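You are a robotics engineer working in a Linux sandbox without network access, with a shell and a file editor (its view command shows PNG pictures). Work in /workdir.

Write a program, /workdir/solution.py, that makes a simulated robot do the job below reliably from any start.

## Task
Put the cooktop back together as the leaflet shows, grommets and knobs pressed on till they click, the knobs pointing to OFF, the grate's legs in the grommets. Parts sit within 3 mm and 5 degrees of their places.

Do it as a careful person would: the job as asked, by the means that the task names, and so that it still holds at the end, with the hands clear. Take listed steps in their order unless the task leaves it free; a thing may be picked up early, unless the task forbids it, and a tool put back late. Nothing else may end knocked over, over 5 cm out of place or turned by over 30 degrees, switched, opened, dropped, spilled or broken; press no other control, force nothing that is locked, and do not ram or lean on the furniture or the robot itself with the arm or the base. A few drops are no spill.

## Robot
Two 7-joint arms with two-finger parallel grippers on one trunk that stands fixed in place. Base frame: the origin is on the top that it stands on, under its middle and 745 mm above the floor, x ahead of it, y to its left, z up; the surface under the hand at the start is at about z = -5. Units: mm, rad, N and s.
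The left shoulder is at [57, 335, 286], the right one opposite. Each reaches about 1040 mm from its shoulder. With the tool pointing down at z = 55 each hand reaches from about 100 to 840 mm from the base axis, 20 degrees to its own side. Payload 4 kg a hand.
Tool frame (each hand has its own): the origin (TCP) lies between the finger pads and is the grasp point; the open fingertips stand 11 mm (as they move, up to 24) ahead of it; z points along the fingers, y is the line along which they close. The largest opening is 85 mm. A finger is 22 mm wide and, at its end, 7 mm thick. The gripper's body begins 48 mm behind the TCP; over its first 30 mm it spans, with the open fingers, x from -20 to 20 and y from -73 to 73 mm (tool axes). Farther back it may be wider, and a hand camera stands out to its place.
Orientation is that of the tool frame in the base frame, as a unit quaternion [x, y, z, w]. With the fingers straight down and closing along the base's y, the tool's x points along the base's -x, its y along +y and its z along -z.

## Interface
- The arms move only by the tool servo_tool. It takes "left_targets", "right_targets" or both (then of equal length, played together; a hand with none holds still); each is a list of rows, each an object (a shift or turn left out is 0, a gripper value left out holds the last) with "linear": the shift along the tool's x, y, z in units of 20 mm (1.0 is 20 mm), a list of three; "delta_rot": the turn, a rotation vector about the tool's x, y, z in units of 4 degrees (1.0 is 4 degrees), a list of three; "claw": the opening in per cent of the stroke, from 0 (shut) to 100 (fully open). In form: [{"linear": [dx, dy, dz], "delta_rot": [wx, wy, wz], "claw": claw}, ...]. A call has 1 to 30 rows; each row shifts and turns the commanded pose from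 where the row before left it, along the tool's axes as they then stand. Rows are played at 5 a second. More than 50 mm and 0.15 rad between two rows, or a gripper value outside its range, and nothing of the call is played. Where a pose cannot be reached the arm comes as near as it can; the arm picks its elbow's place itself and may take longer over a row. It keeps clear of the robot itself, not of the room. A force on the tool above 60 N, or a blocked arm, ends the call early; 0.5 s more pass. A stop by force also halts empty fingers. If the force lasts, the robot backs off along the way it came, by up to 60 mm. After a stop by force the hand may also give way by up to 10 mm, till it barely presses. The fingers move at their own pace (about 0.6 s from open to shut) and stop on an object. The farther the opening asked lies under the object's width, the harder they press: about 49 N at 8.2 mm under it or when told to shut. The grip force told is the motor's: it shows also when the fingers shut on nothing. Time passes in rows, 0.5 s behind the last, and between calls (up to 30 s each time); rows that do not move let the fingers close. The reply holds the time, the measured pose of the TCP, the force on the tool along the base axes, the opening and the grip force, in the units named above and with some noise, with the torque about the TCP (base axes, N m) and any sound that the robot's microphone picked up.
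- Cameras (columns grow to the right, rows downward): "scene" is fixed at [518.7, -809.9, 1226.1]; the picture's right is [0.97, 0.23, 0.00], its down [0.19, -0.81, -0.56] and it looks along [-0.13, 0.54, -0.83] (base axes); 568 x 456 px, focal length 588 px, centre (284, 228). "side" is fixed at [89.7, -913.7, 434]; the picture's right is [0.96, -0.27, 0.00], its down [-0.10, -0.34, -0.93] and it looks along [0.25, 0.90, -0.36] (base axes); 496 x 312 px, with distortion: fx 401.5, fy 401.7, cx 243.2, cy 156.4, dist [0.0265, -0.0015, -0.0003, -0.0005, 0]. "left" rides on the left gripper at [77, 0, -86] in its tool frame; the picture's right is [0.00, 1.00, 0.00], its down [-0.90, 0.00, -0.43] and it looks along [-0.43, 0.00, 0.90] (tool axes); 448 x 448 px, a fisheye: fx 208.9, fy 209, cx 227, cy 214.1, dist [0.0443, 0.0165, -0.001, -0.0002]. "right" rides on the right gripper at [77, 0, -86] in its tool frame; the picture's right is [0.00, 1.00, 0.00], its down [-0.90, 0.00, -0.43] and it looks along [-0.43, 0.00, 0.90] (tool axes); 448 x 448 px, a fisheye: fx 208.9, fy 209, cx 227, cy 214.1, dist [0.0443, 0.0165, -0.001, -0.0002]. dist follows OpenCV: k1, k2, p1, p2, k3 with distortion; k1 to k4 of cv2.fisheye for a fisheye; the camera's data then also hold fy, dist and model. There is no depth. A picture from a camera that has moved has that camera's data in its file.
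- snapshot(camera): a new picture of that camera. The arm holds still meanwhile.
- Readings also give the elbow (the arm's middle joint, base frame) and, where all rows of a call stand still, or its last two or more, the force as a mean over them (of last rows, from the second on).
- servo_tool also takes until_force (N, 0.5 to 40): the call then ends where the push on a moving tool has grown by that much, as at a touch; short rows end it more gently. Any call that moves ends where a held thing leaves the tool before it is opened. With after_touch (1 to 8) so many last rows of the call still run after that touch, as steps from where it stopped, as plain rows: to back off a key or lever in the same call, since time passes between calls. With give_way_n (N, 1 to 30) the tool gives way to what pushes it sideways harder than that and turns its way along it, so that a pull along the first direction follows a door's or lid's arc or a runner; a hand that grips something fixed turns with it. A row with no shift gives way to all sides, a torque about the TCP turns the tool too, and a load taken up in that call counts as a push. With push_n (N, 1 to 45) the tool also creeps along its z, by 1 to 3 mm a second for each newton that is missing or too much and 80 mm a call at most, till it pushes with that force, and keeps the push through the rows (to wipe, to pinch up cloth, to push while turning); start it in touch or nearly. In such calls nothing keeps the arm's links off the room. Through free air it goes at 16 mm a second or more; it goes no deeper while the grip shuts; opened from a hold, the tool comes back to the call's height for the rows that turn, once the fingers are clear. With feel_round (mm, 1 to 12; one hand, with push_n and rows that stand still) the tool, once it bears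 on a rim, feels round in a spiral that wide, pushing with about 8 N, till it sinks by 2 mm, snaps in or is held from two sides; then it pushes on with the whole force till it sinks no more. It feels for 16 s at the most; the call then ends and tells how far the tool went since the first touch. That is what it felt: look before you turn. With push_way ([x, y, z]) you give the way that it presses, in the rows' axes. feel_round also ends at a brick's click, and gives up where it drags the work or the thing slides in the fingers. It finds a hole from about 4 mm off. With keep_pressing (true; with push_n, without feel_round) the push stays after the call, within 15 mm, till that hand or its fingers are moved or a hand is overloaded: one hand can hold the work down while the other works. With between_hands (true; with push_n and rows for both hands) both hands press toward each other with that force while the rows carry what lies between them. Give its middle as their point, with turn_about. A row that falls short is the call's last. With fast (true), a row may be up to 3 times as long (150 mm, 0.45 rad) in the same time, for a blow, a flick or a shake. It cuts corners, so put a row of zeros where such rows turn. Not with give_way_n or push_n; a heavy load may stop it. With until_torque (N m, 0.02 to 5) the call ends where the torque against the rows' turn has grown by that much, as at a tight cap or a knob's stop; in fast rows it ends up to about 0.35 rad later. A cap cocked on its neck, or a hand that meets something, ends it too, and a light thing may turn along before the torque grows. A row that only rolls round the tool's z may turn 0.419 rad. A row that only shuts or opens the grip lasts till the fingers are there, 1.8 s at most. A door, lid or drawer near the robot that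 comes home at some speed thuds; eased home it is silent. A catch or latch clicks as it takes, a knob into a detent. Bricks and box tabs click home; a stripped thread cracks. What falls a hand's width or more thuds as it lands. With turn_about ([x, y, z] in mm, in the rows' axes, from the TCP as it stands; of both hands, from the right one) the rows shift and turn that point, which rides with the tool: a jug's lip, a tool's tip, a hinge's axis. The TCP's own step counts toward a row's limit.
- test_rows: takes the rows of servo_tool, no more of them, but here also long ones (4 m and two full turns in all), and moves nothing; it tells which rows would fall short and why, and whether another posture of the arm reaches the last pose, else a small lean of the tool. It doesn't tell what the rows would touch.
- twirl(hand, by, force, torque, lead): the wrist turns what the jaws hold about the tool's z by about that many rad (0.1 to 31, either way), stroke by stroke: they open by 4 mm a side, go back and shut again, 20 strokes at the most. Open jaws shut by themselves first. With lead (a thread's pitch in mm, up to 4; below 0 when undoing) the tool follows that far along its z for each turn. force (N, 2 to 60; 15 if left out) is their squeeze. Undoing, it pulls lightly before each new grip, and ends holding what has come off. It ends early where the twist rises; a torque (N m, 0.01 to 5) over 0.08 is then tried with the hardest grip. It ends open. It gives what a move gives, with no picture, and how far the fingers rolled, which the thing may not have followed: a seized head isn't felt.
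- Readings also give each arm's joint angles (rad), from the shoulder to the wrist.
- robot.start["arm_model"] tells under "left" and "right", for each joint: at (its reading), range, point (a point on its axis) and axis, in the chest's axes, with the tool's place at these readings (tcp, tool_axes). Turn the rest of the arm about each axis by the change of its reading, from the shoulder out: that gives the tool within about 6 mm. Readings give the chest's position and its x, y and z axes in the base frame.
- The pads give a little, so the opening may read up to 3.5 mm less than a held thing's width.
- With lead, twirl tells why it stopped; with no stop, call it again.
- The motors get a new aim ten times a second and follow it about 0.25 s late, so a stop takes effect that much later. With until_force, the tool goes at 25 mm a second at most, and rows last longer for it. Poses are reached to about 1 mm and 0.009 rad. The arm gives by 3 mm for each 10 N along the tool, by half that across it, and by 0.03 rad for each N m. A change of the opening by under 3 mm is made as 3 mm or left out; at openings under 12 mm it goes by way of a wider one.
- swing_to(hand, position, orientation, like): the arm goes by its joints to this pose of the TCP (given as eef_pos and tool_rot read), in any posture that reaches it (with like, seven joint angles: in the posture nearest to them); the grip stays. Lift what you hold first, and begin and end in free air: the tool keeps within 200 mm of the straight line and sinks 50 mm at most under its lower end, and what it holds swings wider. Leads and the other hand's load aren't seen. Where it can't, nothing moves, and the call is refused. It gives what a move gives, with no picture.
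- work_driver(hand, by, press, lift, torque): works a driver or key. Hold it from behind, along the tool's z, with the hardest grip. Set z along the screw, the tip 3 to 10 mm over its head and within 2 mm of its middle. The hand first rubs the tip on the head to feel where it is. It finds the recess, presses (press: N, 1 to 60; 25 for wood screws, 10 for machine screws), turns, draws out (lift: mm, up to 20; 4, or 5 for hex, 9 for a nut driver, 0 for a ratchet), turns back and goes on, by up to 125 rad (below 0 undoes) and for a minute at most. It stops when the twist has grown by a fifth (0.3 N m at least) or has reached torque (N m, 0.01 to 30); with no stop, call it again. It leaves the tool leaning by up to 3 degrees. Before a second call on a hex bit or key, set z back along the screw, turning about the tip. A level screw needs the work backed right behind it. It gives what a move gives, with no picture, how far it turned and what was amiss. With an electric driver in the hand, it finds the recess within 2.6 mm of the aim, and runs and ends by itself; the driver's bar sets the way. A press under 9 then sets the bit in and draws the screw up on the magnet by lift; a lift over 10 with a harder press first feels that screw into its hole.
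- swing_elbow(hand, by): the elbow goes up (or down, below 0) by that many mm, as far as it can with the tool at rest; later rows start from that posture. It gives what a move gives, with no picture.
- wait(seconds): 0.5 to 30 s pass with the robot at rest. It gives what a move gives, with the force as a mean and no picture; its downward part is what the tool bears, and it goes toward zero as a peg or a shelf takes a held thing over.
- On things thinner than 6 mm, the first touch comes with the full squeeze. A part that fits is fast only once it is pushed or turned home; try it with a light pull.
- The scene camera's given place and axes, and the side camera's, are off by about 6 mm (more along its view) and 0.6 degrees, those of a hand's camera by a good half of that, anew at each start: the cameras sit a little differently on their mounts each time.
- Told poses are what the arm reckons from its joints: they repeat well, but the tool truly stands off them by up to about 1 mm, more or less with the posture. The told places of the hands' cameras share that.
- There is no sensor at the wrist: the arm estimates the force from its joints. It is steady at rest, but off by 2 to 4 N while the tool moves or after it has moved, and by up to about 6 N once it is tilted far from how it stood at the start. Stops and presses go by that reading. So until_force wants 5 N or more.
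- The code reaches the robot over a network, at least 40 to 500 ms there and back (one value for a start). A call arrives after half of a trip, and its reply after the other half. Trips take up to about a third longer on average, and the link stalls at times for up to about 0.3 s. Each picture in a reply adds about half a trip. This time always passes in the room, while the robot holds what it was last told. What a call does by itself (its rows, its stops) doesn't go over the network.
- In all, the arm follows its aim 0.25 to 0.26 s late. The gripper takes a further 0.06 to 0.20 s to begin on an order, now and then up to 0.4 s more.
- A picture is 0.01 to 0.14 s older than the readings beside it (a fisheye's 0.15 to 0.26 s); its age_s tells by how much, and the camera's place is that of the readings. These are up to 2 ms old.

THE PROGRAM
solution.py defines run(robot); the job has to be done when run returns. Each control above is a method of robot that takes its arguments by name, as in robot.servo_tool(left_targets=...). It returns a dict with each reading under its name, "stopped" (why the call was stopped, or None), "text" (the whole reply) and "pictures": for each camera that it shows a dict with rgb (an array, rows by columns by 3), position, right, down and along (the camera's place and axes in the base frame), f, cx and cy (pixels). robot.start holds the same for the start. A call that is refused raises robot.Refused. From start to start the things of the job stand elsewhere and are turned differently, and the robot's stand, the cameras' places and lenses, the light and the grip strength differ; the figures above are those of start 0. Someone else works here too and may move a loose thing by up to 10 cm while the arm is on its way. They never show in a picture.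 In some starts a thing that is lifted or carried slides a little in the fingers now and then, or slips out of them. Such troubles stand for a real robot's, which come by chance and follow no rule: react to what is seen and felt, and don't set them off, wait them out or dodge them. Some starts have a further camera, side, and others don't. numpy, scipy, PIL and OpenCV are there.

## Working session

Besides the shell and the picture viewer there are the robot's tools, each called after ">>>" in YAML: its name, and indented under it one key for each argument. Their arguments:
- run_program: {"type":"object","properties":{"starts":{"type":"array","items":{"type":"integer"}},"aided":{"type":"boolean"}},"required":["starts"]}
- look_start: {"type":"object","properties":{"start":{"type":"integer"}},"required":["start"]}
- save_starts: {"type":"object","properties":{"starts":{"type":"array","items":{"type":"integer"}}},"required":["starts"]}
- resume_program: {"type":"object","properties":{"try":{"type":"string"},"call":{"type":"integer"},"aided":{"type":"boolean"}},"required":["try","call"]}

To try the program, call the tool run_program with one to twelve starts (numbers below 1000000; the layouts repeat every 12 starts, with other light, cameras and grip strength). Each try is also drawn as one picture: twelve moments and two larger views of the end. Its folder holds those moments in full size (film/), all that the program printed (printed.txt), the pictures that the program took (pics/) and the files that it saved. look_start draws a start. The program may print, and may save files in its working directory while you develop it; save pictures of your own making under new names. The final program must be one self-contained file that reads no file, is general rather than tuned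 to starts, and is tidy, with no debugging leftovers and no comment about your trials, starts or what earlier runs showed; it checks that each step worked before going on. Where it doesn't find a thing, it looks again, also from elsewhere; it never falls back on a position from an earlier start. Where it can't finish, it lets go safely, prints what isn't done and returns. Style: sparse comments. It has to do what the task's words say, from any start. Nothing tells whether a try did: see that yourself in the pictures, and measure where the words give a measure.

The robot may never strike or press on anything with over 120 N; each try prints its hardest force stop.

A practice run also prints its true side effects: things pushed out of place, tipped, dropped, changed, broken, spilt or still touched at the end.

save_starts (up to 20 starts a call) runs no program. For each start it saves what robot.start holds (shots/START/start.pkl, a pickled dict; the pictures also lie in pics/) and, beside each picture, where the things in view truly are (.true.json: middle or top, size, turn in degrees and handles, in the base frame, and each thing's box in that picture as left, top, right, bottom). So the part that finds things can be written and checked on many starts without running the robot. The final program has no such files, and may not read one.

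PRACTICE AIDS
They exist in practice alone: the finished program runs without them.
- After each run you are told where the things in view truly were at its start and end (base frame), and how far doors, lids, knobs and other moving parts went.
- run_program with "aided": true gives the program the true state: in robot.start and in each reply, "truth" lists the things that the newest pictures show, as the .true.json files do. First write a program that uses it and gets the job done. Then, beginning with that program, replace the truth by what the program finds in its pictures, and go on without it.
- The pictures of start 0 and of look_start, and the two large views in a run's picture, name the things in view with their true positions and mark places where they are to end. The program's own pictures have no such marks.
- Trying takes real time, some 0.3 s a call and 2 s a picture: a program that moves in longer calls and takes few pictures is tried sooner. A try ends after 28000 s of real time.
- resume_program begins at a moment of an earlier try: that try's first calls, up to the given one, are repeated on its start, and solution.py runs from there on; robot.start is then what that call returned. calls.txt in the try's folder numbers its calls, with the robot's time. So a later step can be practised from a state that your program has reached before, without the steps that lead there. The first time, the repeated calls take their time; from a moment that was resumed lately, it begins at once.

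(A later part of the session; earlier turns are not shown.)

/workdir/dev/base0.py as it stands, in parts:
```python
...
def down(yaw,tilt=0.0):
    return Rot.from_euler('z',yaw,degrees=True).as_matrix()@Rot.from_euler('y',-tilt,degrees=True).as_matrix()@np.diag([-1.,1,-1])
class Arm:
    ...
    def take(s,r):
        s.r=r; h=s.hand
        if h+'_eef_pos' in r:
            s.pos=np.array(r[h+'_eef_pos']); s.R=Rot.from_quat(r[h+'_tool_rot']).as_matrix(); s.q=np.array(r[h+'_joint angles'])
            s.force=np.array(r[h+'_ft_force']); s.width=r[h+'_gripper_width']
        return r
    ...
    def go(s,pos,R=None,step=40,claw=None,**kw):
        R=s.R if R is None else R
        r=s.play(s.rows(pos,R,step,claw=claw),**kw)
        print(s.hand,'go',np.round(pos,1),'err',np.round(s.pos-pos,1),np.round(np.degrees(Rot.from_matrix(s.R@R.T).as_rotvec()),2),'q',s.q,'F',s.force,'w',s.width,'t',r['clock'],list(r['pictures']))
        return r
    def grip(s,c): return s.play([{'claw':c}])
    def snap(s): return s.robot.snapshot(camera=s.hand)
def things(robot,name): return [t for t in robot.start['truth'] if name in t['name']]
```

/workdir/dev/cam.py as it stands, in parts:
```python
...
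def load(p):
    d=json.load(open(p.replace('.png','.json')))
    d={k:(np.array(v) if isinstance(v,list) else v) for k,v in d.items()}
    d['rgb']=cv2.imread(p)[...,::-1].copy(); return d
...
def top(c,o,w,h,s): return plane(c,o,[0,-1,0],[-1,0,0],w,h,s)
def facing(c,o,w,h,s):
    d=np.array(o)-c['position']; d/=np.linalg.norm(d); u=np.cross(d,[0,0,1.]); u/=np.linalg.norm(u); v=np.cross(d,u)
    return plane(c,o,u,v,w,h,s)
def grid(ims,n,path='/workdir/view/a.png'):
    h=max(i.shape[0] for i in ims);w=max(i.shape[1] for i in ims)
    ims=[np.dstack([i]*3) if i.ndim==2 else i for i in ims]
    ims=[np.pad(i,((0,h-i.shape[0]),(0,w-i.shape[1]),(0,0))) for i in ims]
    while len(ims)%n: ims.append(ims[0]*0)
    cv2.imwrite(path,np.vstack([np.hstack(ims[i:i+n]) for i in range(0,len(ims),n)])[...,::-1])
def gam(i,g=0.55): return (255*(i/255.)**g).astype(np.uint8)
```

View /workdir/view/a.png

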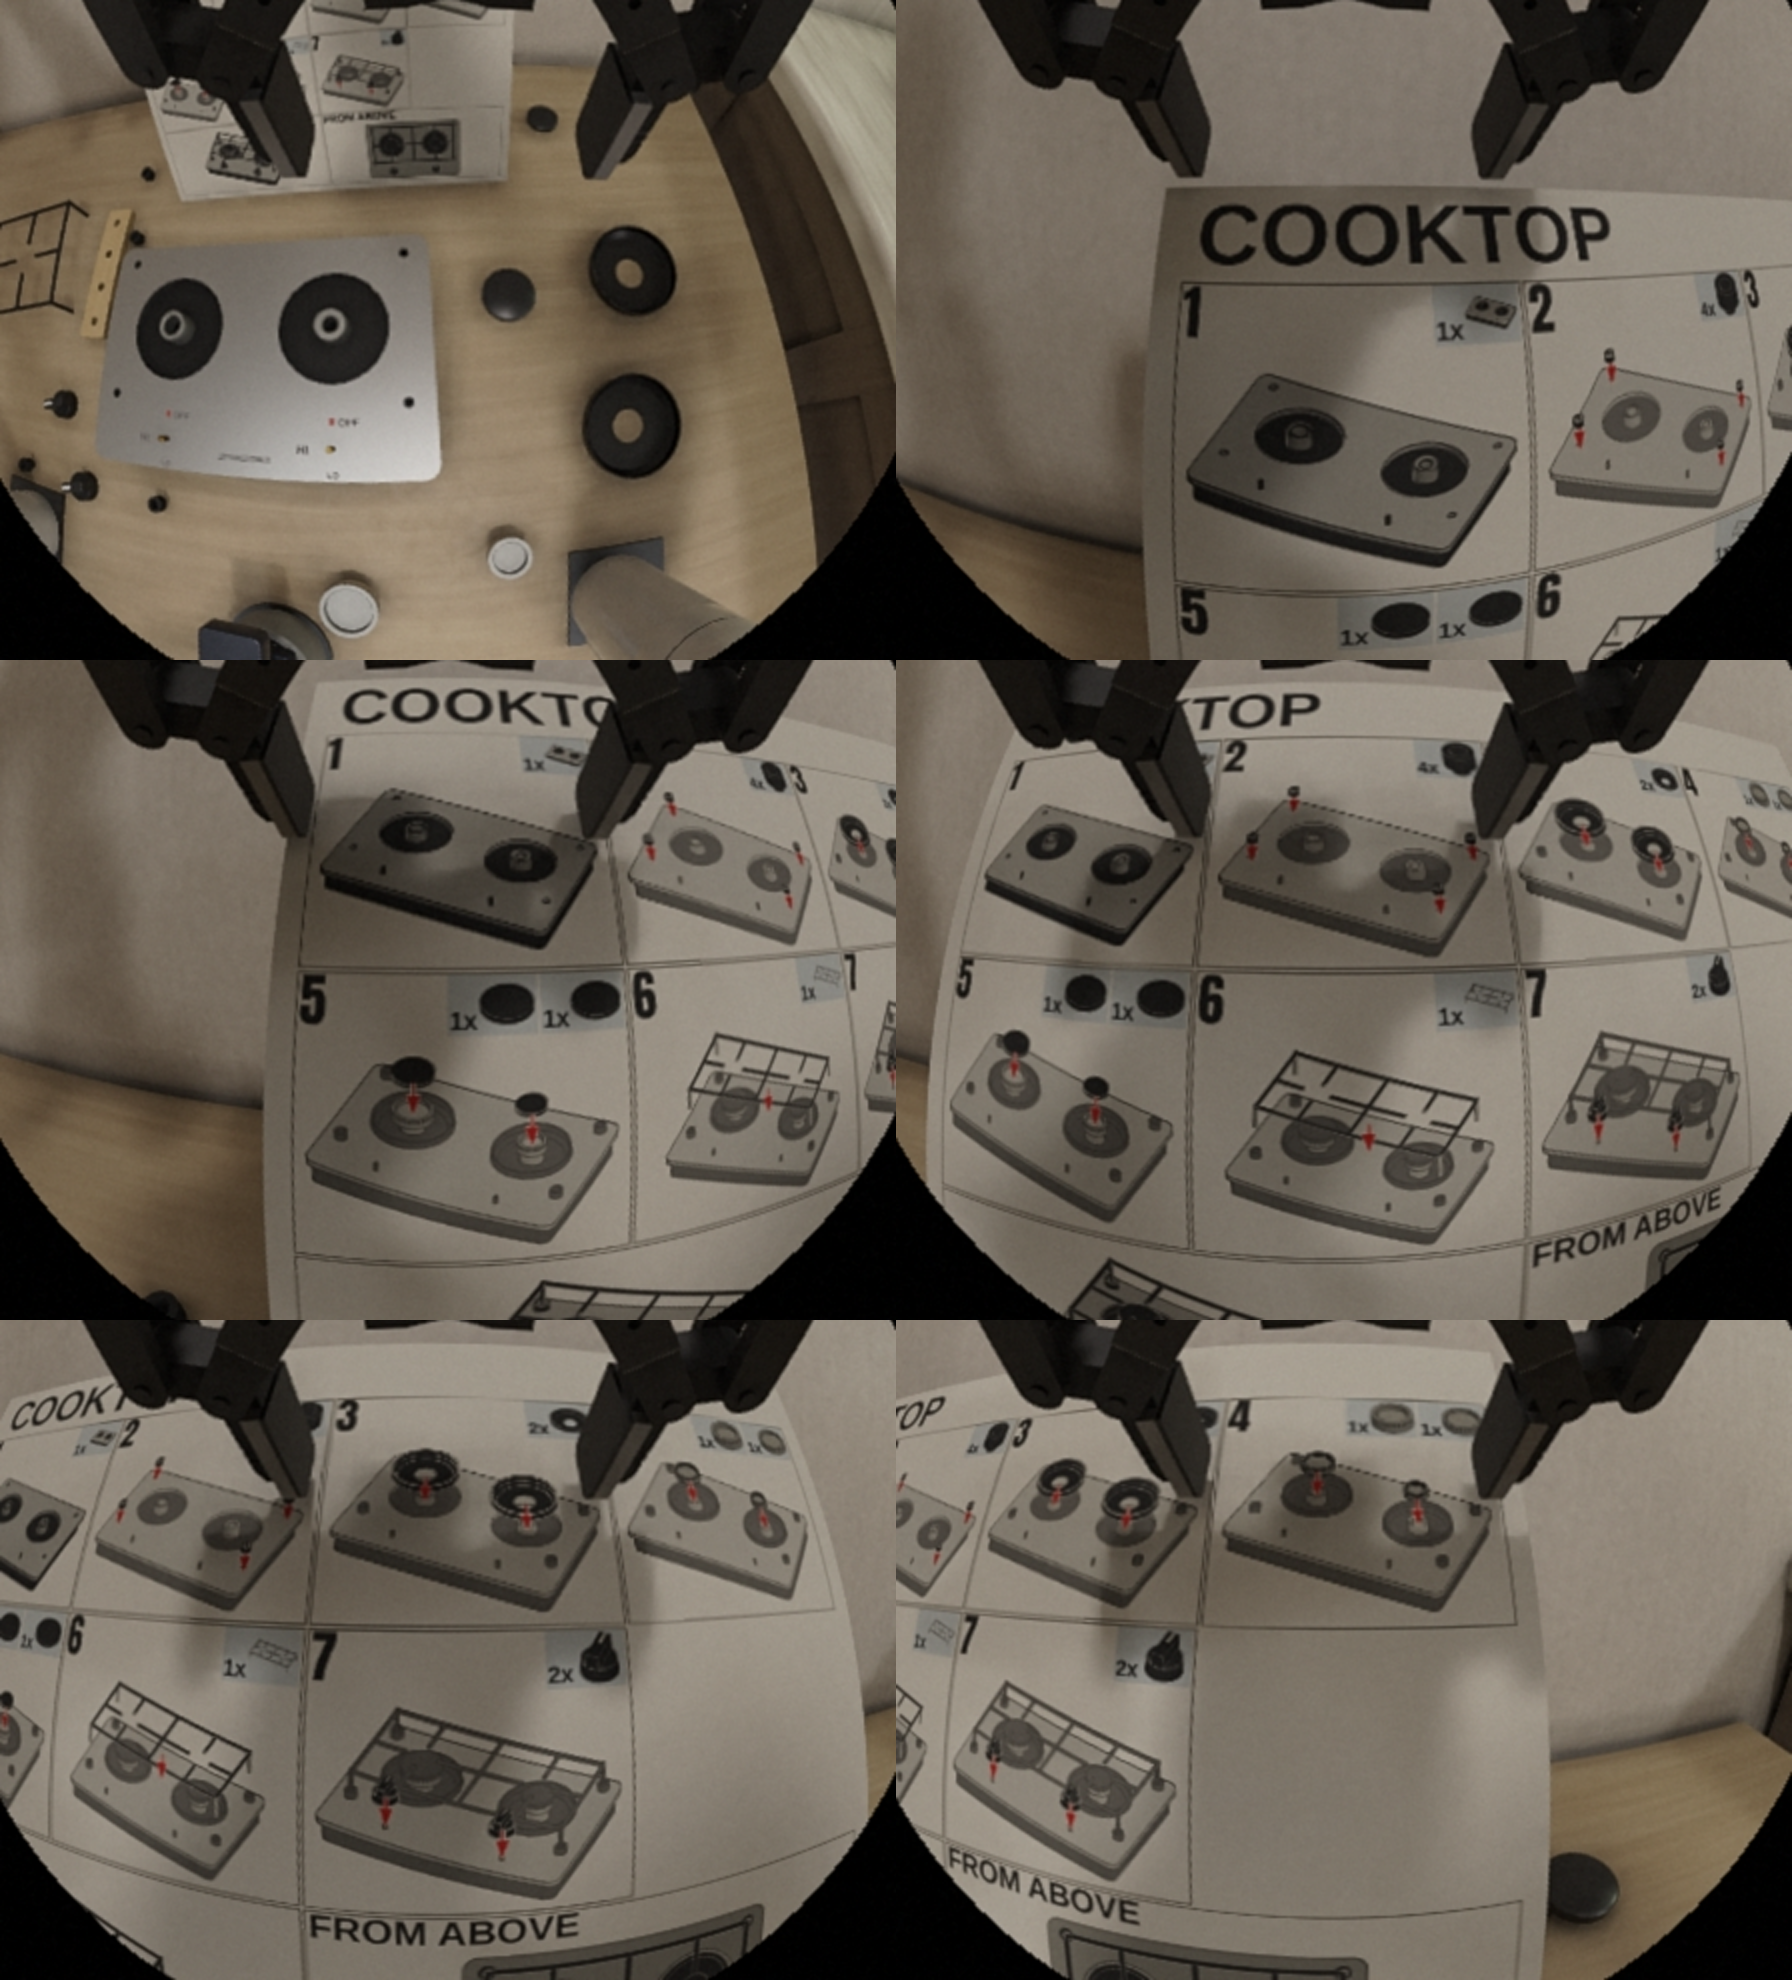

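```bash
cd /workdir; python3 -c "
import sys; sys.path.insert(0,'dev')
from cam import *
fs=sorted(glob.glob('runs/004_start0/pics/*right.png'))
ims=[cv2.resize(gam(load(f)['rgb'][20:190,100:360][::-1,::-1],.7),None,fx=3.5,fy=3.5,interpolation=cv2.INTER_CUBIC) for f in fs]
grid([ims[i] for i in [11,12]],2)
"
cat dev/base0.py > solution.py; cat >> solution.py <<'E'
def run(robot):
    L,R=Arm(robot,'left'),Arm(robot,'right')
    def at(a,p,yaw,z):
        a.go([a.pos[0],a.pos[1],max(a.pos[2],110)]); a.go([p[0],p[1],max(z,110)],down(yaw)); a.go([p[0],p[1],z],down(yaw)); robot.wait(seconds=0.5); a.snap()
    def over(a,p,yaw,z,back=60):
        d=down(yaw)[:2,0]; at(a,np.array(p[:2])-d*back,yaw,z)
    # ring
    over(R,[406,-376],0,60);over(R,[406,-376],90,40,0);over(R,[406,-376],150,40,120)
    over(R,[381,-230],90,30,30)
    over(R,[122,-221],90,45,60);over(R,[122,-221],120,15,100)
    over(R,[67,-76],60,45,110)
    over(R,[345,-50],90,75,70);over(R,[345,-50],90,75,0);over(R,[240,-50],90,70,70);over(R,[240,-50],90,55,0)
    R.go([300,-300,300])
    over(L,[223,297],0,40,77);over(L,[223,297],0,20,0);over(L,[223,297],100,20,0);over(L,[223,297],30,20,110)
    over(L,[541,250],0,30,77);over(L,[541,250],0,18,0);over(L,[541,250],0,20,110)
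    over(L,[379,490],0,130,77);over(L,[379,490],0,70,-40);over(L,[397,271],0,70,77)
    over(L,[235,90],90,70,77);over(L,[235,90],90,55,0);over(L,[260,175],90,55,60);over(L,[335,110],90,75,70);over(L,[307,27],0,170,77)
E
```

```text
(no output)
```

View /workdir/view/a.png

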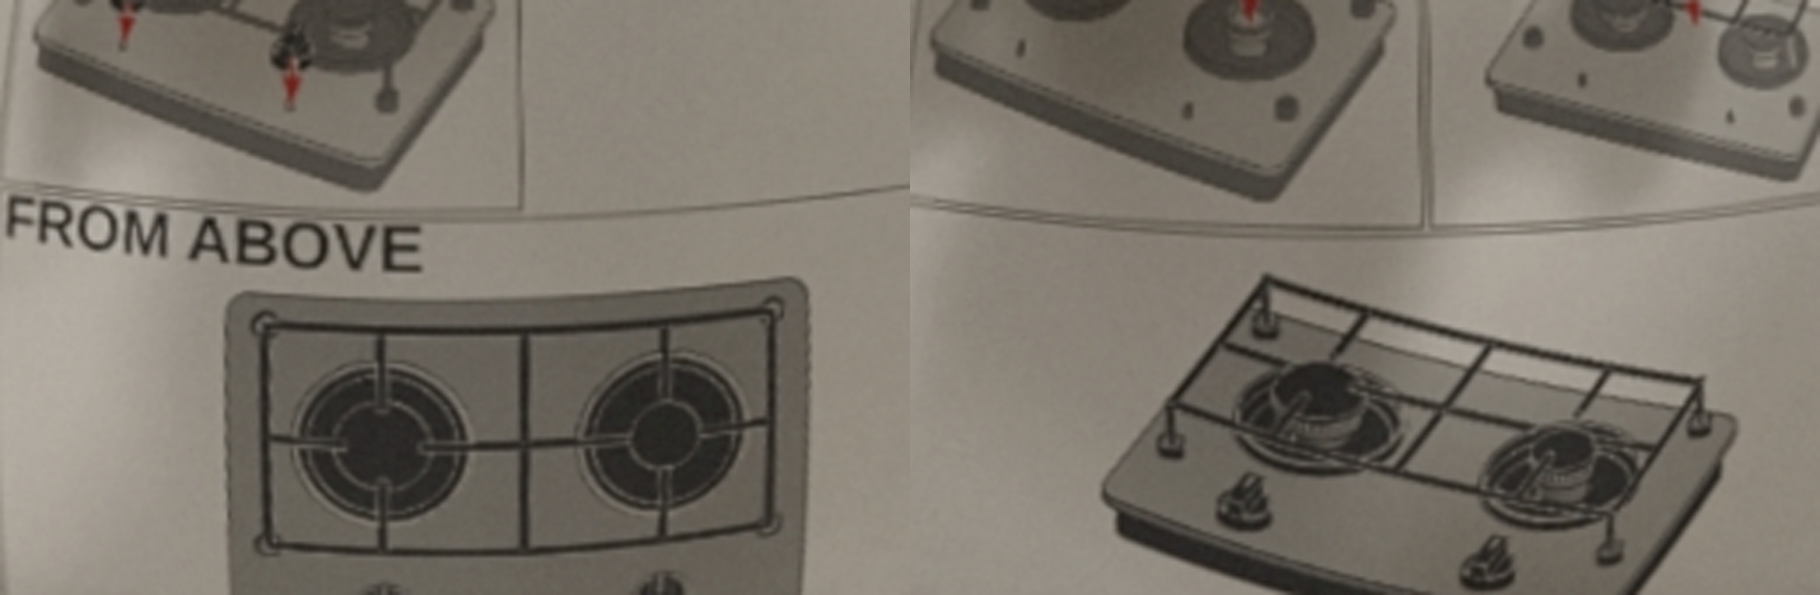

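>>> run_program:
  starts: [0]
  aided: true

```text
start 0: the program ran to its end; ended at 141 s after 131 calls; force stops 0; side effects: none; picture: runs/005_start0/film.png
truly, at the start (base frame, mm): cooktop middle [307.0, 27.0, 24.0], turned -86.0 degrees; drip ring middle [237.0, -352.0, 5.0], turned 156.0 degrees; large burner crown middle [67.0, -76.0, 8.0], turned -172.0 degrees; large burner cap middle [381.0, -230.0, 2.0], turned -146.0 degrees; drip ring middle [406.0, -376.0, 5.0], turned -52.0 degrees; small burner crown middle [122.0, -221.0, 8.0], turned -73.0 degrees; small burner cap middle [624.0, -294.0, 2.0], turned 116.0 degrees; pan grate middle [379.0, 490.0, 18.0], turned -78.0 degrees; gas knob middle [223.0, 297.0, 9.0], turned 19.0 degrees; gas knob middle [133.0, 247.0, 9.0], turned 17.0 degrees; grate grommet middle [139.0, 135.0, 4.0], turned 159.0 degrees; grate grommet middle [136.0, 347.0, 4.0], turned 87.0 degrees; grate grommet middle [443.0, 232.0, 4.0], turned -64.0 degrees; grate grommet middle [541.0, 250.0, 4.0], turned 63.0 degrees; grommet block middle [397.0, 271.0, 2.0], turned -86.0 degrees; leaflet middle [609.0, -22.0, 128.0], turned -87.0 degrees
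truly, at the end (base frame, mm): cooktop middle [307.0, 27.0, 24.0], turned -86.0 degrees; drip ring middle [237.0, -352.0, 5.0], turned 156.0 degrees; large burner crown middle [67.0, -76.0, 8.0], turned -172.0 degrees; large burner cap middle [381.0, -230.0, 2.0], turned -146.0 degrees; drip ring middle [406.0, -376.0, 5.0], turned -52.0 degrees; small burner crown middle [122.0, -221.0, 8.0], turned -73.0 degrees; small burner cap middle [624.0, -294.0, 2.0], turned 116.0 degrees; pan grate middle [379.0, 490.0, 18.0], turned -78.0 degrees; gas knob middle [223.0, 297.0, 9.0], turned 19.0 degrees; gas knob middle [133.0, 247.0, 9.0], turned 17.0 degrees; grate grommet middle [139.0, 135.0, 4.0], turned 159.0 degrees; grate grommet middle [136.0, 347.0, 4.0], turned 87.0 degrees; grate grommet middle [433.0, 156.0, 4.0], turned -95.0 degrees; grate grommet middle [541.0, 250.0, 4.0], turned 63.0 degrees; leaflet middle [615.0, -35.0, 128.0], turned -88.0 degrees; grommet block middle [397.0, 271.0, 2.0], turned -86.0 degrees
 w 85.2 t 108.8 []
left go [474. 271.  70.] err [ 0.6 -0.9 -0.2] [0.   0.   0.11] q [-0.565  1.018 -1.229  1.899  1.103  1.117  2.016] F [-0.3  1.8  0.3] w 85.2 t 110.5 []
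left go [474.6 270.1 110. ] err [-0.3 -0.9  0.8] [ 0.   -0.11 -0.  ] q [-0.595  0.963 -1.307  1.864  1.023  1.192  2.063] F [-2.1  2.4 -1.1] w 85.2 t 112.7 []
left go [235. 167. 110.] err [-1.5  2.3 -0.3] [ 0.    0.16 -0.4 ] q [-0.073  0.398 -1.023  2.416  0.618  0.604  0.136] F [0.1 0.8 0. ] w 85.2 t 115.9 []
left go [235. 167.  70.] err [ 0.4  0.3 -0.2] [0.   0.32 0.16] q [ 0.143  0.49  -0.78   2.463  0.836  0.459 -0.077] F [-0.1  1.9  0.2] w 85.2 t 116.8 []
left go [235.4 167.3 110. ] err [-0.2 -0.7  0.2] [-0.08 -0.24  0.  ] q [-0.072  0.403 -1.025  2.409  0.623  0.609  0.119] F [ 0.4  1.6 -1.1] w 85.2 t 119.0 []
left go [235.  90. 110.] err [0.  0.2 0. ] [ 0.08 -0.24 -0.32] q [ 0.237  0.49  -0.932  2.246  0.642  0.693 -0.054] F [-1.8  3.2 -0.3] w 85.2 t 120.2 []
left go [235.  90.  55.] err [-0.5  0.5 -0.2] [-0.08  0.24  0.32] q [ 0.391  0.607 -0.737  2.309  0.862  0.524 -0.255] F [0.2 2.  0.1] w 85.2 t 121.3 []
left go [234.5  90.5 110. ] err [-0.5 -0.3 -0.1] [-0.16 -0.16 -0.16] q [ 0.225  0.492 -0.942  2.25   0.641  0.689 -0.061] F [-0.8  1.9 -0.3] w 85.2 t 123.5 []
left go [260. 235. 110.] err [ 1.5 -0.6  0.8] [0.16 0.32 0.16] q [-0.431  0.391 -1.086  2.447  0.63   0.607  0.405] F [ 0.2  1.3 -0.5] w 85.2 t 125.7 []
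left go [260. 235.  55.] err [0.5 0.1 0.4] [ 0.16 -0.    0.16] q [-0.424  1.056 -1.491  2.527  1.314  1.114 -0.454] F [-0.4  1.5  1.6] w 85.2 t 128.4 []
left go [260.5 235.1 110. ] err [-0.6 -0.2 -0.2] [-0.16 -0.32 -0.32] q [-0.539  0.946 -1.695  2.459  1.07   1.171 -0.283] F [-0.2  1.3 -1.1] w 85.2 t 130.7 []
left go [335. 180. 110.] err [-0.2  0.4 -0.1] [-0.08 -0.08 -0.16] q [-0.394  1.016 -1.56   2.194  1.11   1.248 -0.147] F [-1.6  1.2  0.2] w 85.2 t 132.7 []
left go [335. 180.  75.] err [-1.1 -0.1  0.3] [0.08 0.08 0.32] q [-0.354  1.072 -1.473  2.232  1.213  1.204 -0.222] F [-0.3  3.3  0.8] w 85.2 t 133.5 []
left go [333.9 179.9 110. ] err [ 0.   0.6 -0.5] [-0.    0.   -0.16] q [-0.393  1.009 -1.553  2.194  1.105  1.243 -0.15 ] F [-0.3  0.8 -0.9] w 85.2 t 135.6 []
left go [384.  27. 170.] err [0.9 0.  0.7] [0.23 0.46 0.11] q [ 0.028  1.199 -1.721  1.691  1.175  1.669  1.375] F [-1.2  1.8 -0.3] w 85.2 t 138.6 []
left go [384.  27. 170.] err [ 0.3 -0.6  0.6] [-0.23 -0.34  0.23] q [ 0.024  1.196 -1.723  1.705  1.183  1.658  1.361] F [-1.6  1.1 -0.1] w 85.2 t 139.4 []
```

```bash
cd /workdir; python3 -c "
import sys; sys.path.insert(0,'dev')
from cam import *
R=[load(f) for f in sorted(glob.glob('runs/005_start0/pics/*right.png'))[1:]]
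L=[load(f) for f in sorted(glob.glob('runs/005_start0/pics/*left.png'))[1:]]
print(len(R),len(L))
T=[(R[0],[406,-376,5],130),(R[1],[406,-376,5],130),(R[2],[406,-376,5],130),(R[3],[381,-230,2],80),(R[4],[122,-221,8],60),(R[5],[122,-221,8],60),(R[6],[67,-76,8],75),(R[7],[345,-52,35],130),(R[8],[345,-52,35],130),(R[9],[230,-60,35],80),(R[10],[230,-60,35],50),
(L[0],[223,297,9],50),(L[1],[223,297,9],50),(L[2],[223,297,9],50),(L[3],[223,297,9],50),(L[4],[541,250,4],35),(L[5],[541,250,4],35),(L[6],[541,250,4],35),(L[10],[220,100,35],80),(L[11],[220,100,35],50)]
grid([gam(facing(c,o,w,w,w/340),.6) for c,o,w in T],5)
"
```

```text
11 15
```

View /workdir/view/a.png

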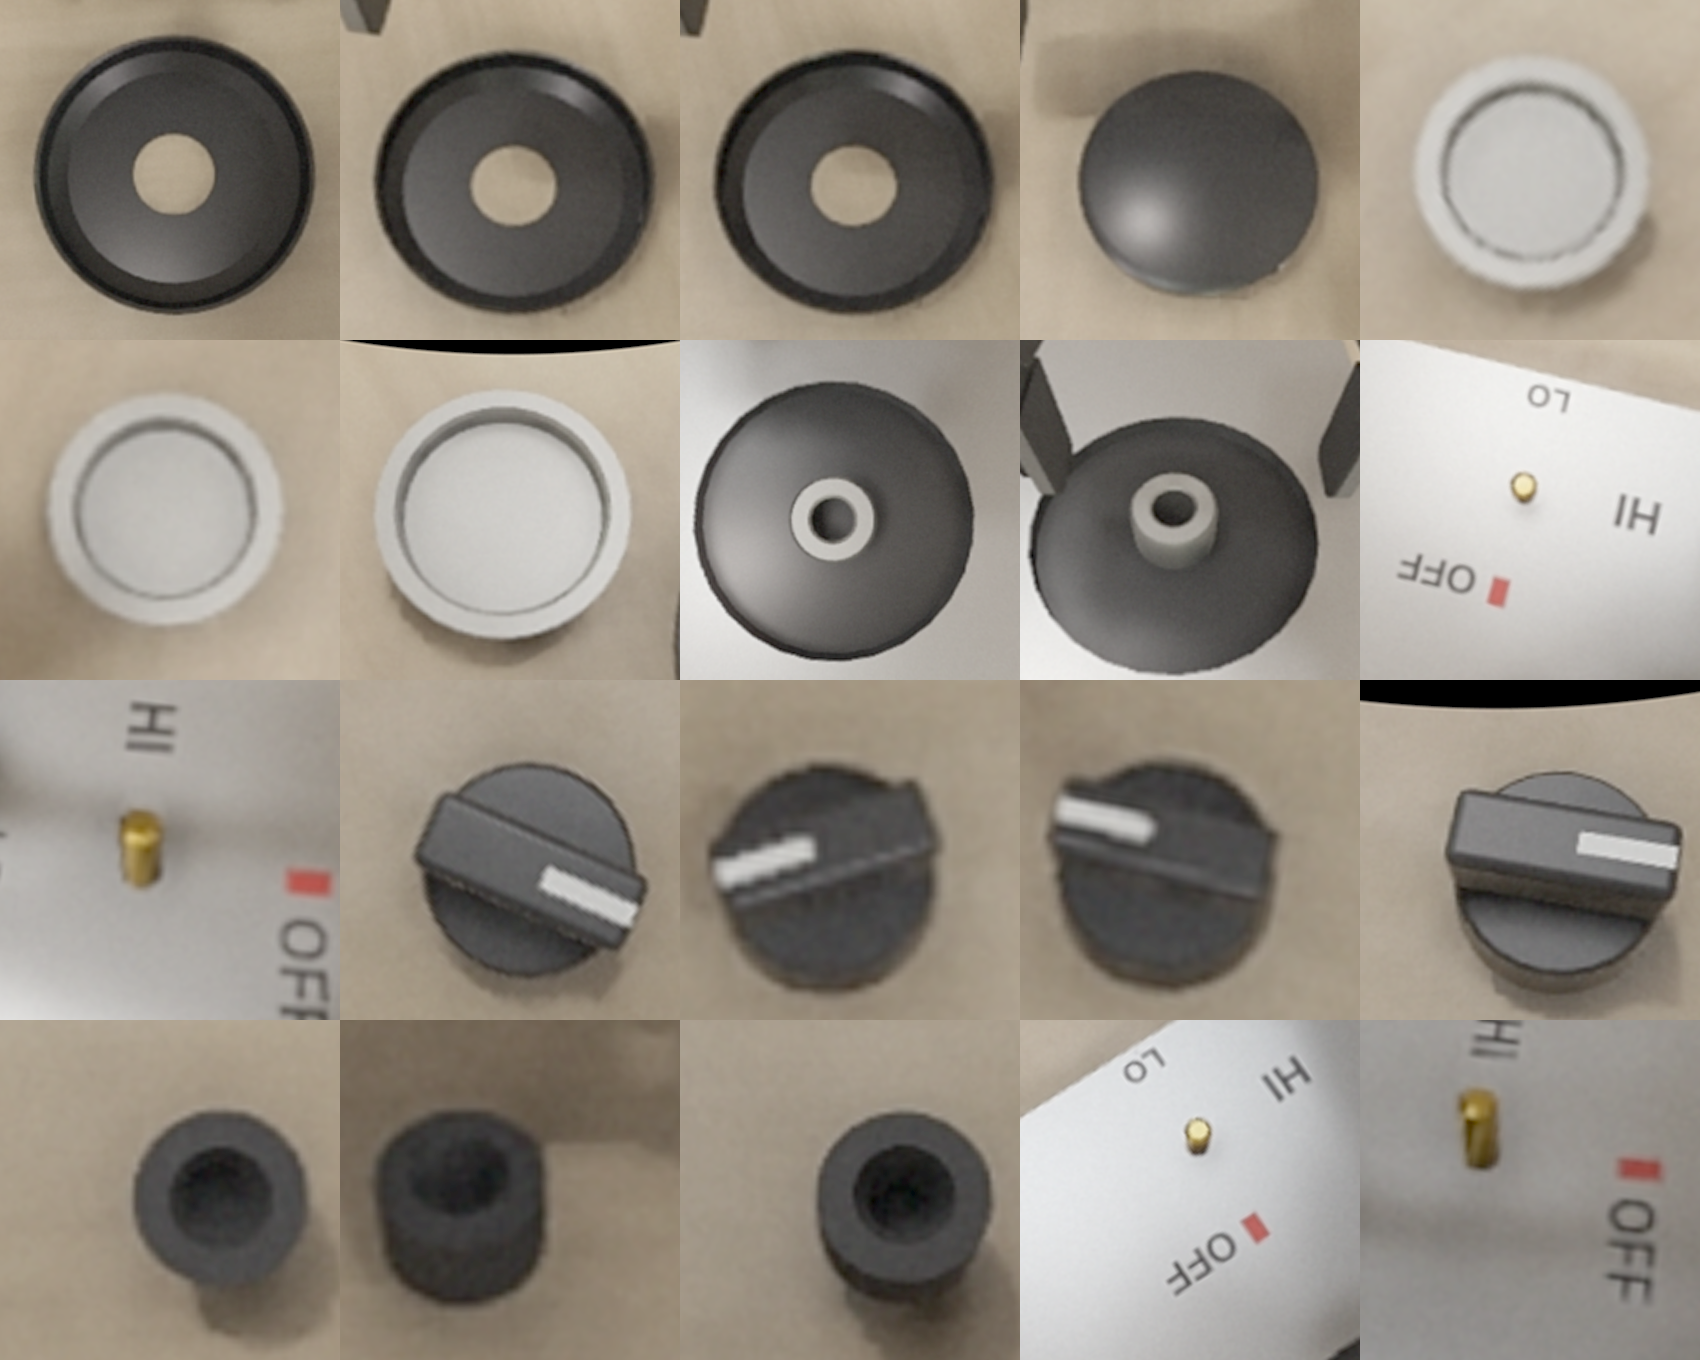

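```bash
cd /workdir; ls -l --time-style=full-iso runs/005_start0 | head; python3 -c "
import sys; sys.path.insert(0,'dev')
from cam import *
R=[load(f) for f in sorted(glob.glob('runs/005_start0/pics/*right.png'))[1:]]
L=[load(f) for f in sorted(glob.glob('runs/005_start0/pics/*left.png'))[1:]]
grid([top(L[14],[307,27,33],420,300,.5),top(L[7],[379,490,37],420,300,.5),facing(L[8],[379,490,20],400,200,.476),np.hstack([facing(L[12],[260,178,33],50,50,50/420),facing(L[13],[335,110,45],70,70,70/420)])],2)
"
cat dev/base0.py > solution.py; cat >> solution.py <<'E'
def run(robot):
    L,R=Arm(robot,'left'),Arm(robot,'right')
    def look(a):
        robot.wait(seconds=0.5); a.snap()
    def show(a,b,p,yaw,z,w,sy):
        a.go([p[0],p[1],150],down(yaw),claw=w); a.go([p[0],p[1],z+25],down(yaw)); a.go([p[0],p[1],z],down(yaw),step=8); a.grip(0); print('width',a.width)
        a.go([p[0],p[1],150],down(yaw)); a.go([330,-sy*60,300],down(sy*90)); look(b)
        a.go([p[0],p[1],150],down(yaw)); a.go([p[0],p[1],z+20],down(yaw)); a.go([p[0],p[1],z],down(yaw),step=5); a.grip(w); a.go([p[0],p[1],150],down(yaw))
    R.go([400,-300,250])
    Rr=down(-90,80)
    L.take(robot.swing_to(hand='left',position=(np.array([330,130,285])-Rr@np.array([77,0,-86])).tolist(),orientation=Rot.from_matrix(Rr).as_quat().tolist()))
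    print(L.r['text'])
    T={t['name']:t['centre'] for t in robot.start['truth']}
    z0=robot.start['truth'][0]['foot_top_z'][0]
    p=T['drip ring']; show(R,L,[p[0],p[1]-51],0,z0+34,30,1)
    show(R,L,T['large burner crown'],90,z0+40,100,1)
    show(R,L,T['small burner crown'],90,z0+42,80,1)
    show(R,L,T['large burner cap'],90,z0+25,100,1)
    show(R,L,T['small burner cap'],90,z0+27,80,1)
    R.go([330,-150,230],down(90),claw=100); look(L); R.grip(35); look(L); R.grip(0); look(L); R.go([330,-150,200],down(0)); look(L)
    R.go([400,-300,250])
    for w in [100,70,50,22,0]:
        R.go([330,-450,z0+35],down(0),claw=w); r=R.go([330,-450,z0],down(0),step=1.2,until_force=6); print(r['stopped']); R.take(robot.wait(seconds=0.5)); print('touch',w,R.pos,R.force,R.width)
    print(r['text'])
    R.go([400,-300,250])
    L.take(robot.swing_to(hand='left',position=[400,330,300],orientation=[0,1,0,0],like=[0,.3,0,1.5,0,1.3,1.57]))
    Rr=down(90,80)
    R.take(robot.swing_to(hand='right',position=(np.array([330,-130,280])-Rr@np.array([77,0,-86])).tolist(),orientation=Rot.from_matrix(Rr).as_quat().tolist()))
    g=[t for t in things(robot,'grate grommet') if abs(t['centre'][0]-375)<20][0]['centre']
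    show(L,R,g,90,z0+36,50,-1)
    g=[t for t in things(robot,'knob') if abs(t['centre'][0]-290)<20][0]
    print(g)
    show(L,R,g['centre'],(g['yaw']+180)%180-90,z0+41,50,-1)
    print(robot.test_rows(left_targets=[{'linear':[10,0,0]}]))
E
```

```text
total 1256
-rw-r--r-- 1 agent agent    2596 1970-01-01 00:00:00.000000000 +0000 calls.txt
drwxr-xr-x 2 agent agent    4096 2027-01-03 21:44:21.800946456 +0000 film
-rw-r--r-- 1 agent agent 1250489 1970-01-01 00:00:00.000000000 +0000 film.png
drwxr-xr-x 2 agent agent    4096 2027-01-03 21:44:11.501913296 +0000 pics
-rw-r--r-- 1 agent agent   12292 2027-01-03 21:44:10.595437410 +0000 printed.txt
-rw-r--r-- 1 agent agent    2994 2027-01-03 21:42:52.023489714 +0000 solution.py
```

View /workdir/view/a.png

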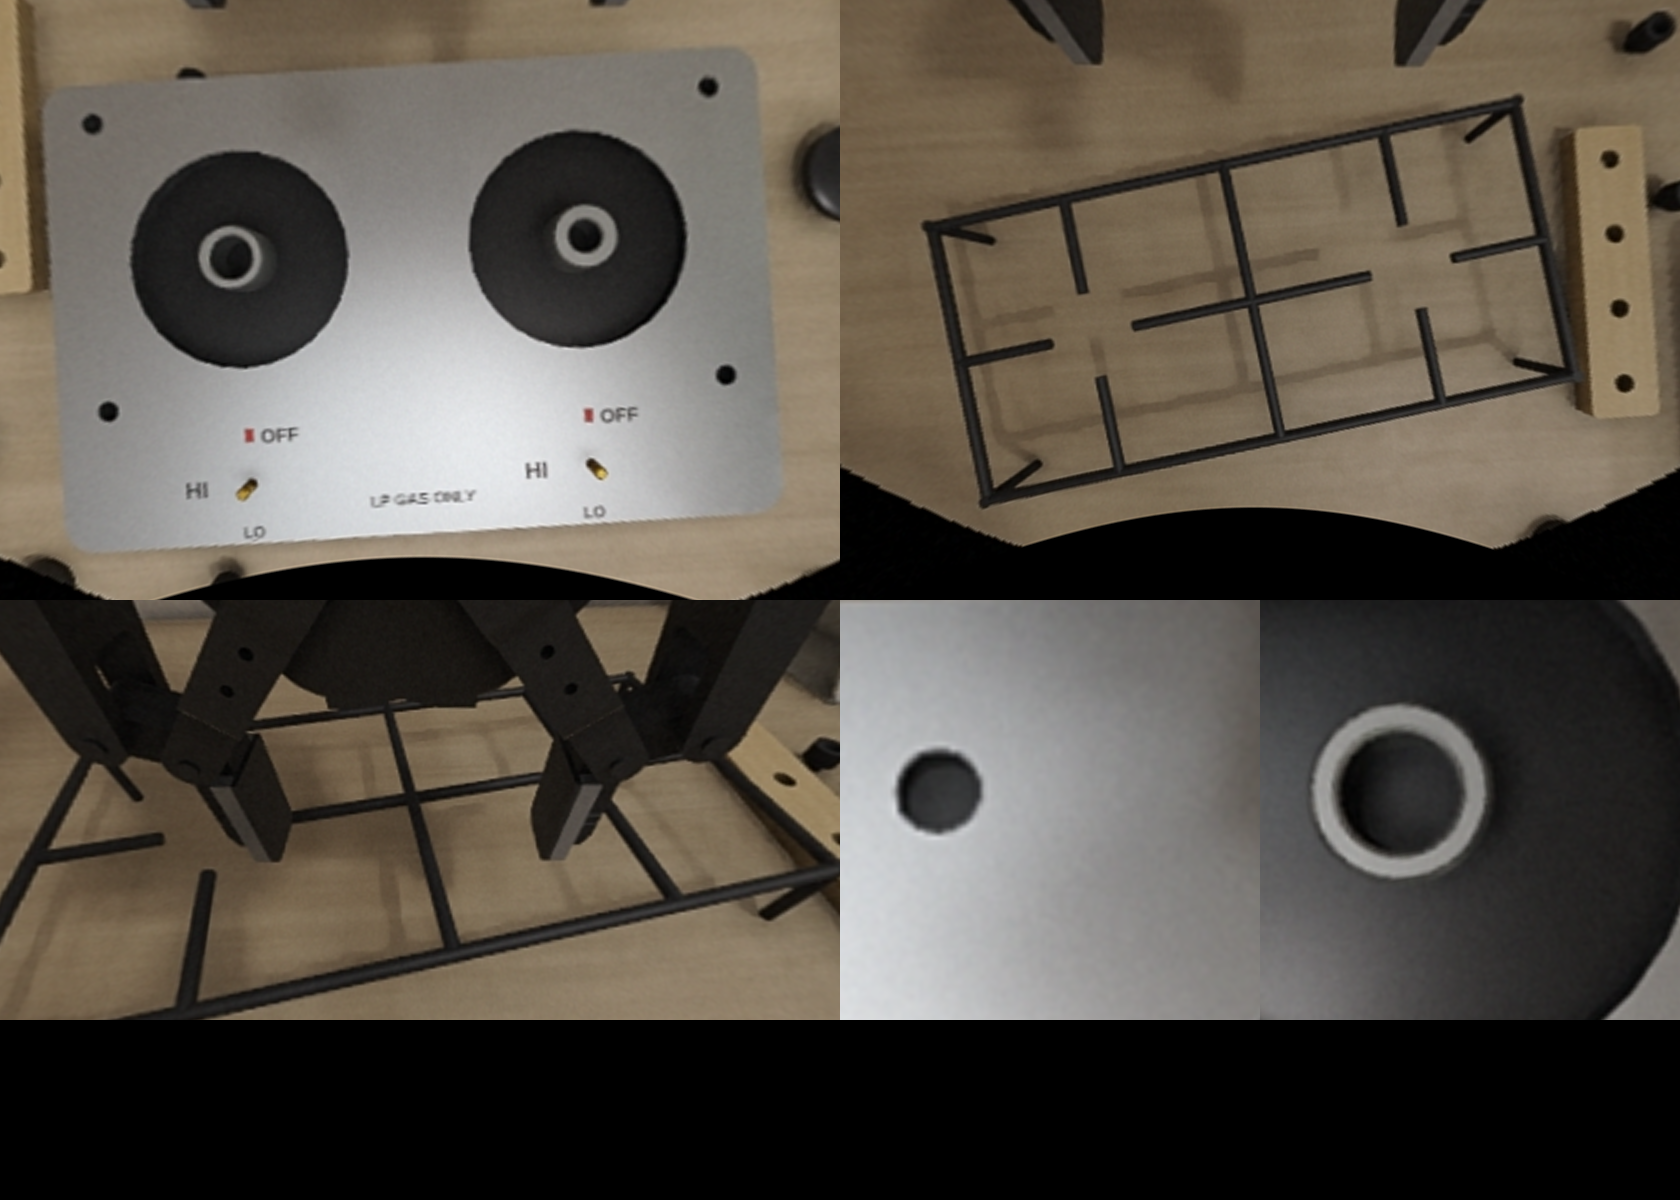

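>>> run_program:
  starts: [6]
  aided: true

```text
start 6: the program ran to its end; ended at 238 s after 129 calls; force stops 0; side effects: none; picture: runs/006_start6/film.png
truly, at the start (base frame, mm): cooktop middle [250.0, 18.0, 24.0], turned -3.0 degrees; drip ring middle [300.0, -356.0, 5.0], turned -84.0 degrees; large burner crown middle [134.0, -210.0, 8.0], turned 76.0 degrees; large burner cap middle [297.0, -197.0, 2.0], turned -108.0 degrees; drip ring middle [458.0, -373.0, 5.0], turned 47.0 degrees; small burner crown middle [488.0, -185.0, 8.0], turned 42.0 degrees; small burner cap middle [607.0, -212.0, 2.0], turned -111.0 degrees; pan grate middle [446.0, 546.0, 17.0], turned -5.0 degrees; gas knob middle [213.0, 355.0, 8.0], turned 149.0 degrees; gas knob middle [290.0, 240.0, 8.0], turned -127.0 degrees; grate grommet middle [237.0, 217.0, 4.0], turned -35.0 degrees; grate grommet middle [445.0, 207.0, 4.0], turned -63.0 degrees; grate grommet middle [634.0, 370.0, 4.0], turned -105.0 degrees; grate grommet middle [376.0, 250.0, 4.0], turned -147.0 degrees; grommet block middle [453.0, 314.0, 1.0], turned -91.0 degrees; leaflet middle [621.0, 72.0, 127.0], turned -91.0 degrees
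truly, at the end (base frame, mm): cooktop middle [250.0, 18.0, 24.0], turned -3.0 degrees; drip ring middle [300.0, -355.0, 5.0], turned -84.0 degrees; large burner crown middle [134.0, -210.0, 8.0], turned 76.0 degrees; large burner cap middle [298.0, -197.0, 2.0], turned -106.0 degrees; drip ring middle [532.0, -429.0, 5.0], turned 50.0 degrees; small burner crown middle [488.0, -185.0, 8.0], turned 42.0 degrees; small burner cap middle [607.0, -212.0, 2.0], turned -111.0 degrees; pan grate middle [446.0, 546.0, 17.0], turned -5.0 degrees; gas knob middle [213.0, 355.0, 8.0], turned 149.0 degrees; gas knob middle [291.0, 239.0, 8.0], turned -127.0 degrees; grate grommet middle [237.0, 217.0, 4.0], turned -35.0 degrees; grate grommet middle [445.0, 207.0, 4.0], turned -63.0 degrees; grate grommet middle [634.0, 370.0, 4.0], turned -105.0 degrees; grate grommet middle [262.0, 82.0, 49.0], turned -31.0 degrees; grommet block middle [453.0, 314.0, 1.0], turned -91.0 degrees; leaflet middle [621.0, 72.0, 127.0], turned -91.0 degrees
t by 105.0 mm and 0.0 rad; no clear posture reaches the last pose from here)', 'left hand would fall short': 'row 1 (row 1: joint 4 at its end (1 is at the shoulder); short by 105.0 mm and 0.0 rad; no clear posture reaches the last pose from here)', 'truth': [{'name': 'cooktop', 'centre': [250.0, 18.0, 24.0], 'size': [360.0, 235.0, 58.0], 'yaw': -3.0, 'tilt': 0, 'foot_top_z': [-5.0, 53.0]}, {'name': 'drip ring', 'centre': [300.0, -355.0, 5.0], 'size': [107.0, 104.0, 20.0], 'yaw': -84.0, 'tilt': 0, 'foot_top_z': [-5.0, 15.0]}, {'name': 'large burner crown', 'centre': [134.0, -210.0, 8.0], 'size': [54.0, 54.0, 26.0], 'yaw': 76.0, 'tilt': 0, 'foot_top_z': [-5.0, 21.0]}, {'name': 'large burner cap', 'centre': [298.0, -197.0, 2.0], 'size': [58.0, 58.0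, 14.0], 'yaw': -106.0, 'tilt': 0, 'foot_top_z': [-5.0, 9.0]}, {'name': 'drip ring', 'centre': [532.0, -429.0, 5.0], 'size': [107.0, 104.0, 20.0], 'yaw': 50.0, 'tilt': 0, 'foot_top_z': [-5.0, 15.0]}, {'name': 'small burner crown', 'centre': [488.0, -185.0, 8.0], 'size': [40.0, 40.0, 26.0], 'yaw': 42.0, 'tilt': 0, 'foot_top_z': [-5.0, 21.0]}, {'name': 'small burner cap', 'centre': [607.0, -212.0, 2.0], 'size': [44.0, 44.0, 14.0], 'yaw': -111.0, 'tilt': 0, 'foot_top_z': [-5.0, 9.0]}, {'name': 'pan grate', 'centre': [446.0, 546.0, 17.0], 'size': [316.0, 151.0, 45.0], 'yaw': -5.0, 'tilt': 0, 'foot_top_z': [-5.0, 40.0]}, {'name': 'gas knob', 'centre': [213.0, 355.0, 8.0], 'size': [36.0, 34.0, 27.0], 'yaw': 149.0, 'tilt': 0, 'foot_top_z': [-5.0, 22.0]}, {'name': 'gas knob', 'centre': [291.0, 239.0, 8.0], 'size': [36.0, 34.0, 27.0], 'yaw': -127.0, 'tilt': 0, 'foot_top_z': [-5.0, 22.0]}, {'name': 'grate grommet', 'centre': [237.0, 217.0, 4.0], 'size': [18.0, 18.0, 18.0], 'yaw': -35.0, 'tilt': 0, 'foot_top_z': [-5.0, 13.0]}, {'name': 'grate grommet', 'centre': [445.0, 207.0, 4.0], 'size': [18.0, 18.0, 18.0], 'yaw': -63.0, 'tilt': 0, 'foot_top_z': [-5.0, 13.0]}, {'name': 'grate grommet', 'centre': [634.0, 370.0, 4.0], 'size': [18.0, 18.0, 18.0], 'yaw': -105.0, 'tilt': 0, 'foot_top_z': [-5.0, 13.0]}, {'name': 'grate grommet', 'centre': [262.0, 82.0, 49.0], 'size': [18.0, 18.0, 18.0], 'yaw': -31.0, 'tilt': 0, 'foot_top_z': [40.0, 58.0]}, {'name': 'grommet block', 'centre': [453.0, 314.0, 1.0], 'size': [40.0, 175.0, 13.0], 'yaw': -91.0, 'tilt': 0, 'foot_top_z': [-5.0, 8.0]}, {'name': 'leaflet', 'centre': [621.0, 72.0, 127.0], 'size': [420.0, 193.0, 265.0], 'yaw': -91.0, 'tilt': 0, 'foot_top_z': [-5.0, 260.0]}], 'pictures': {}}
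```

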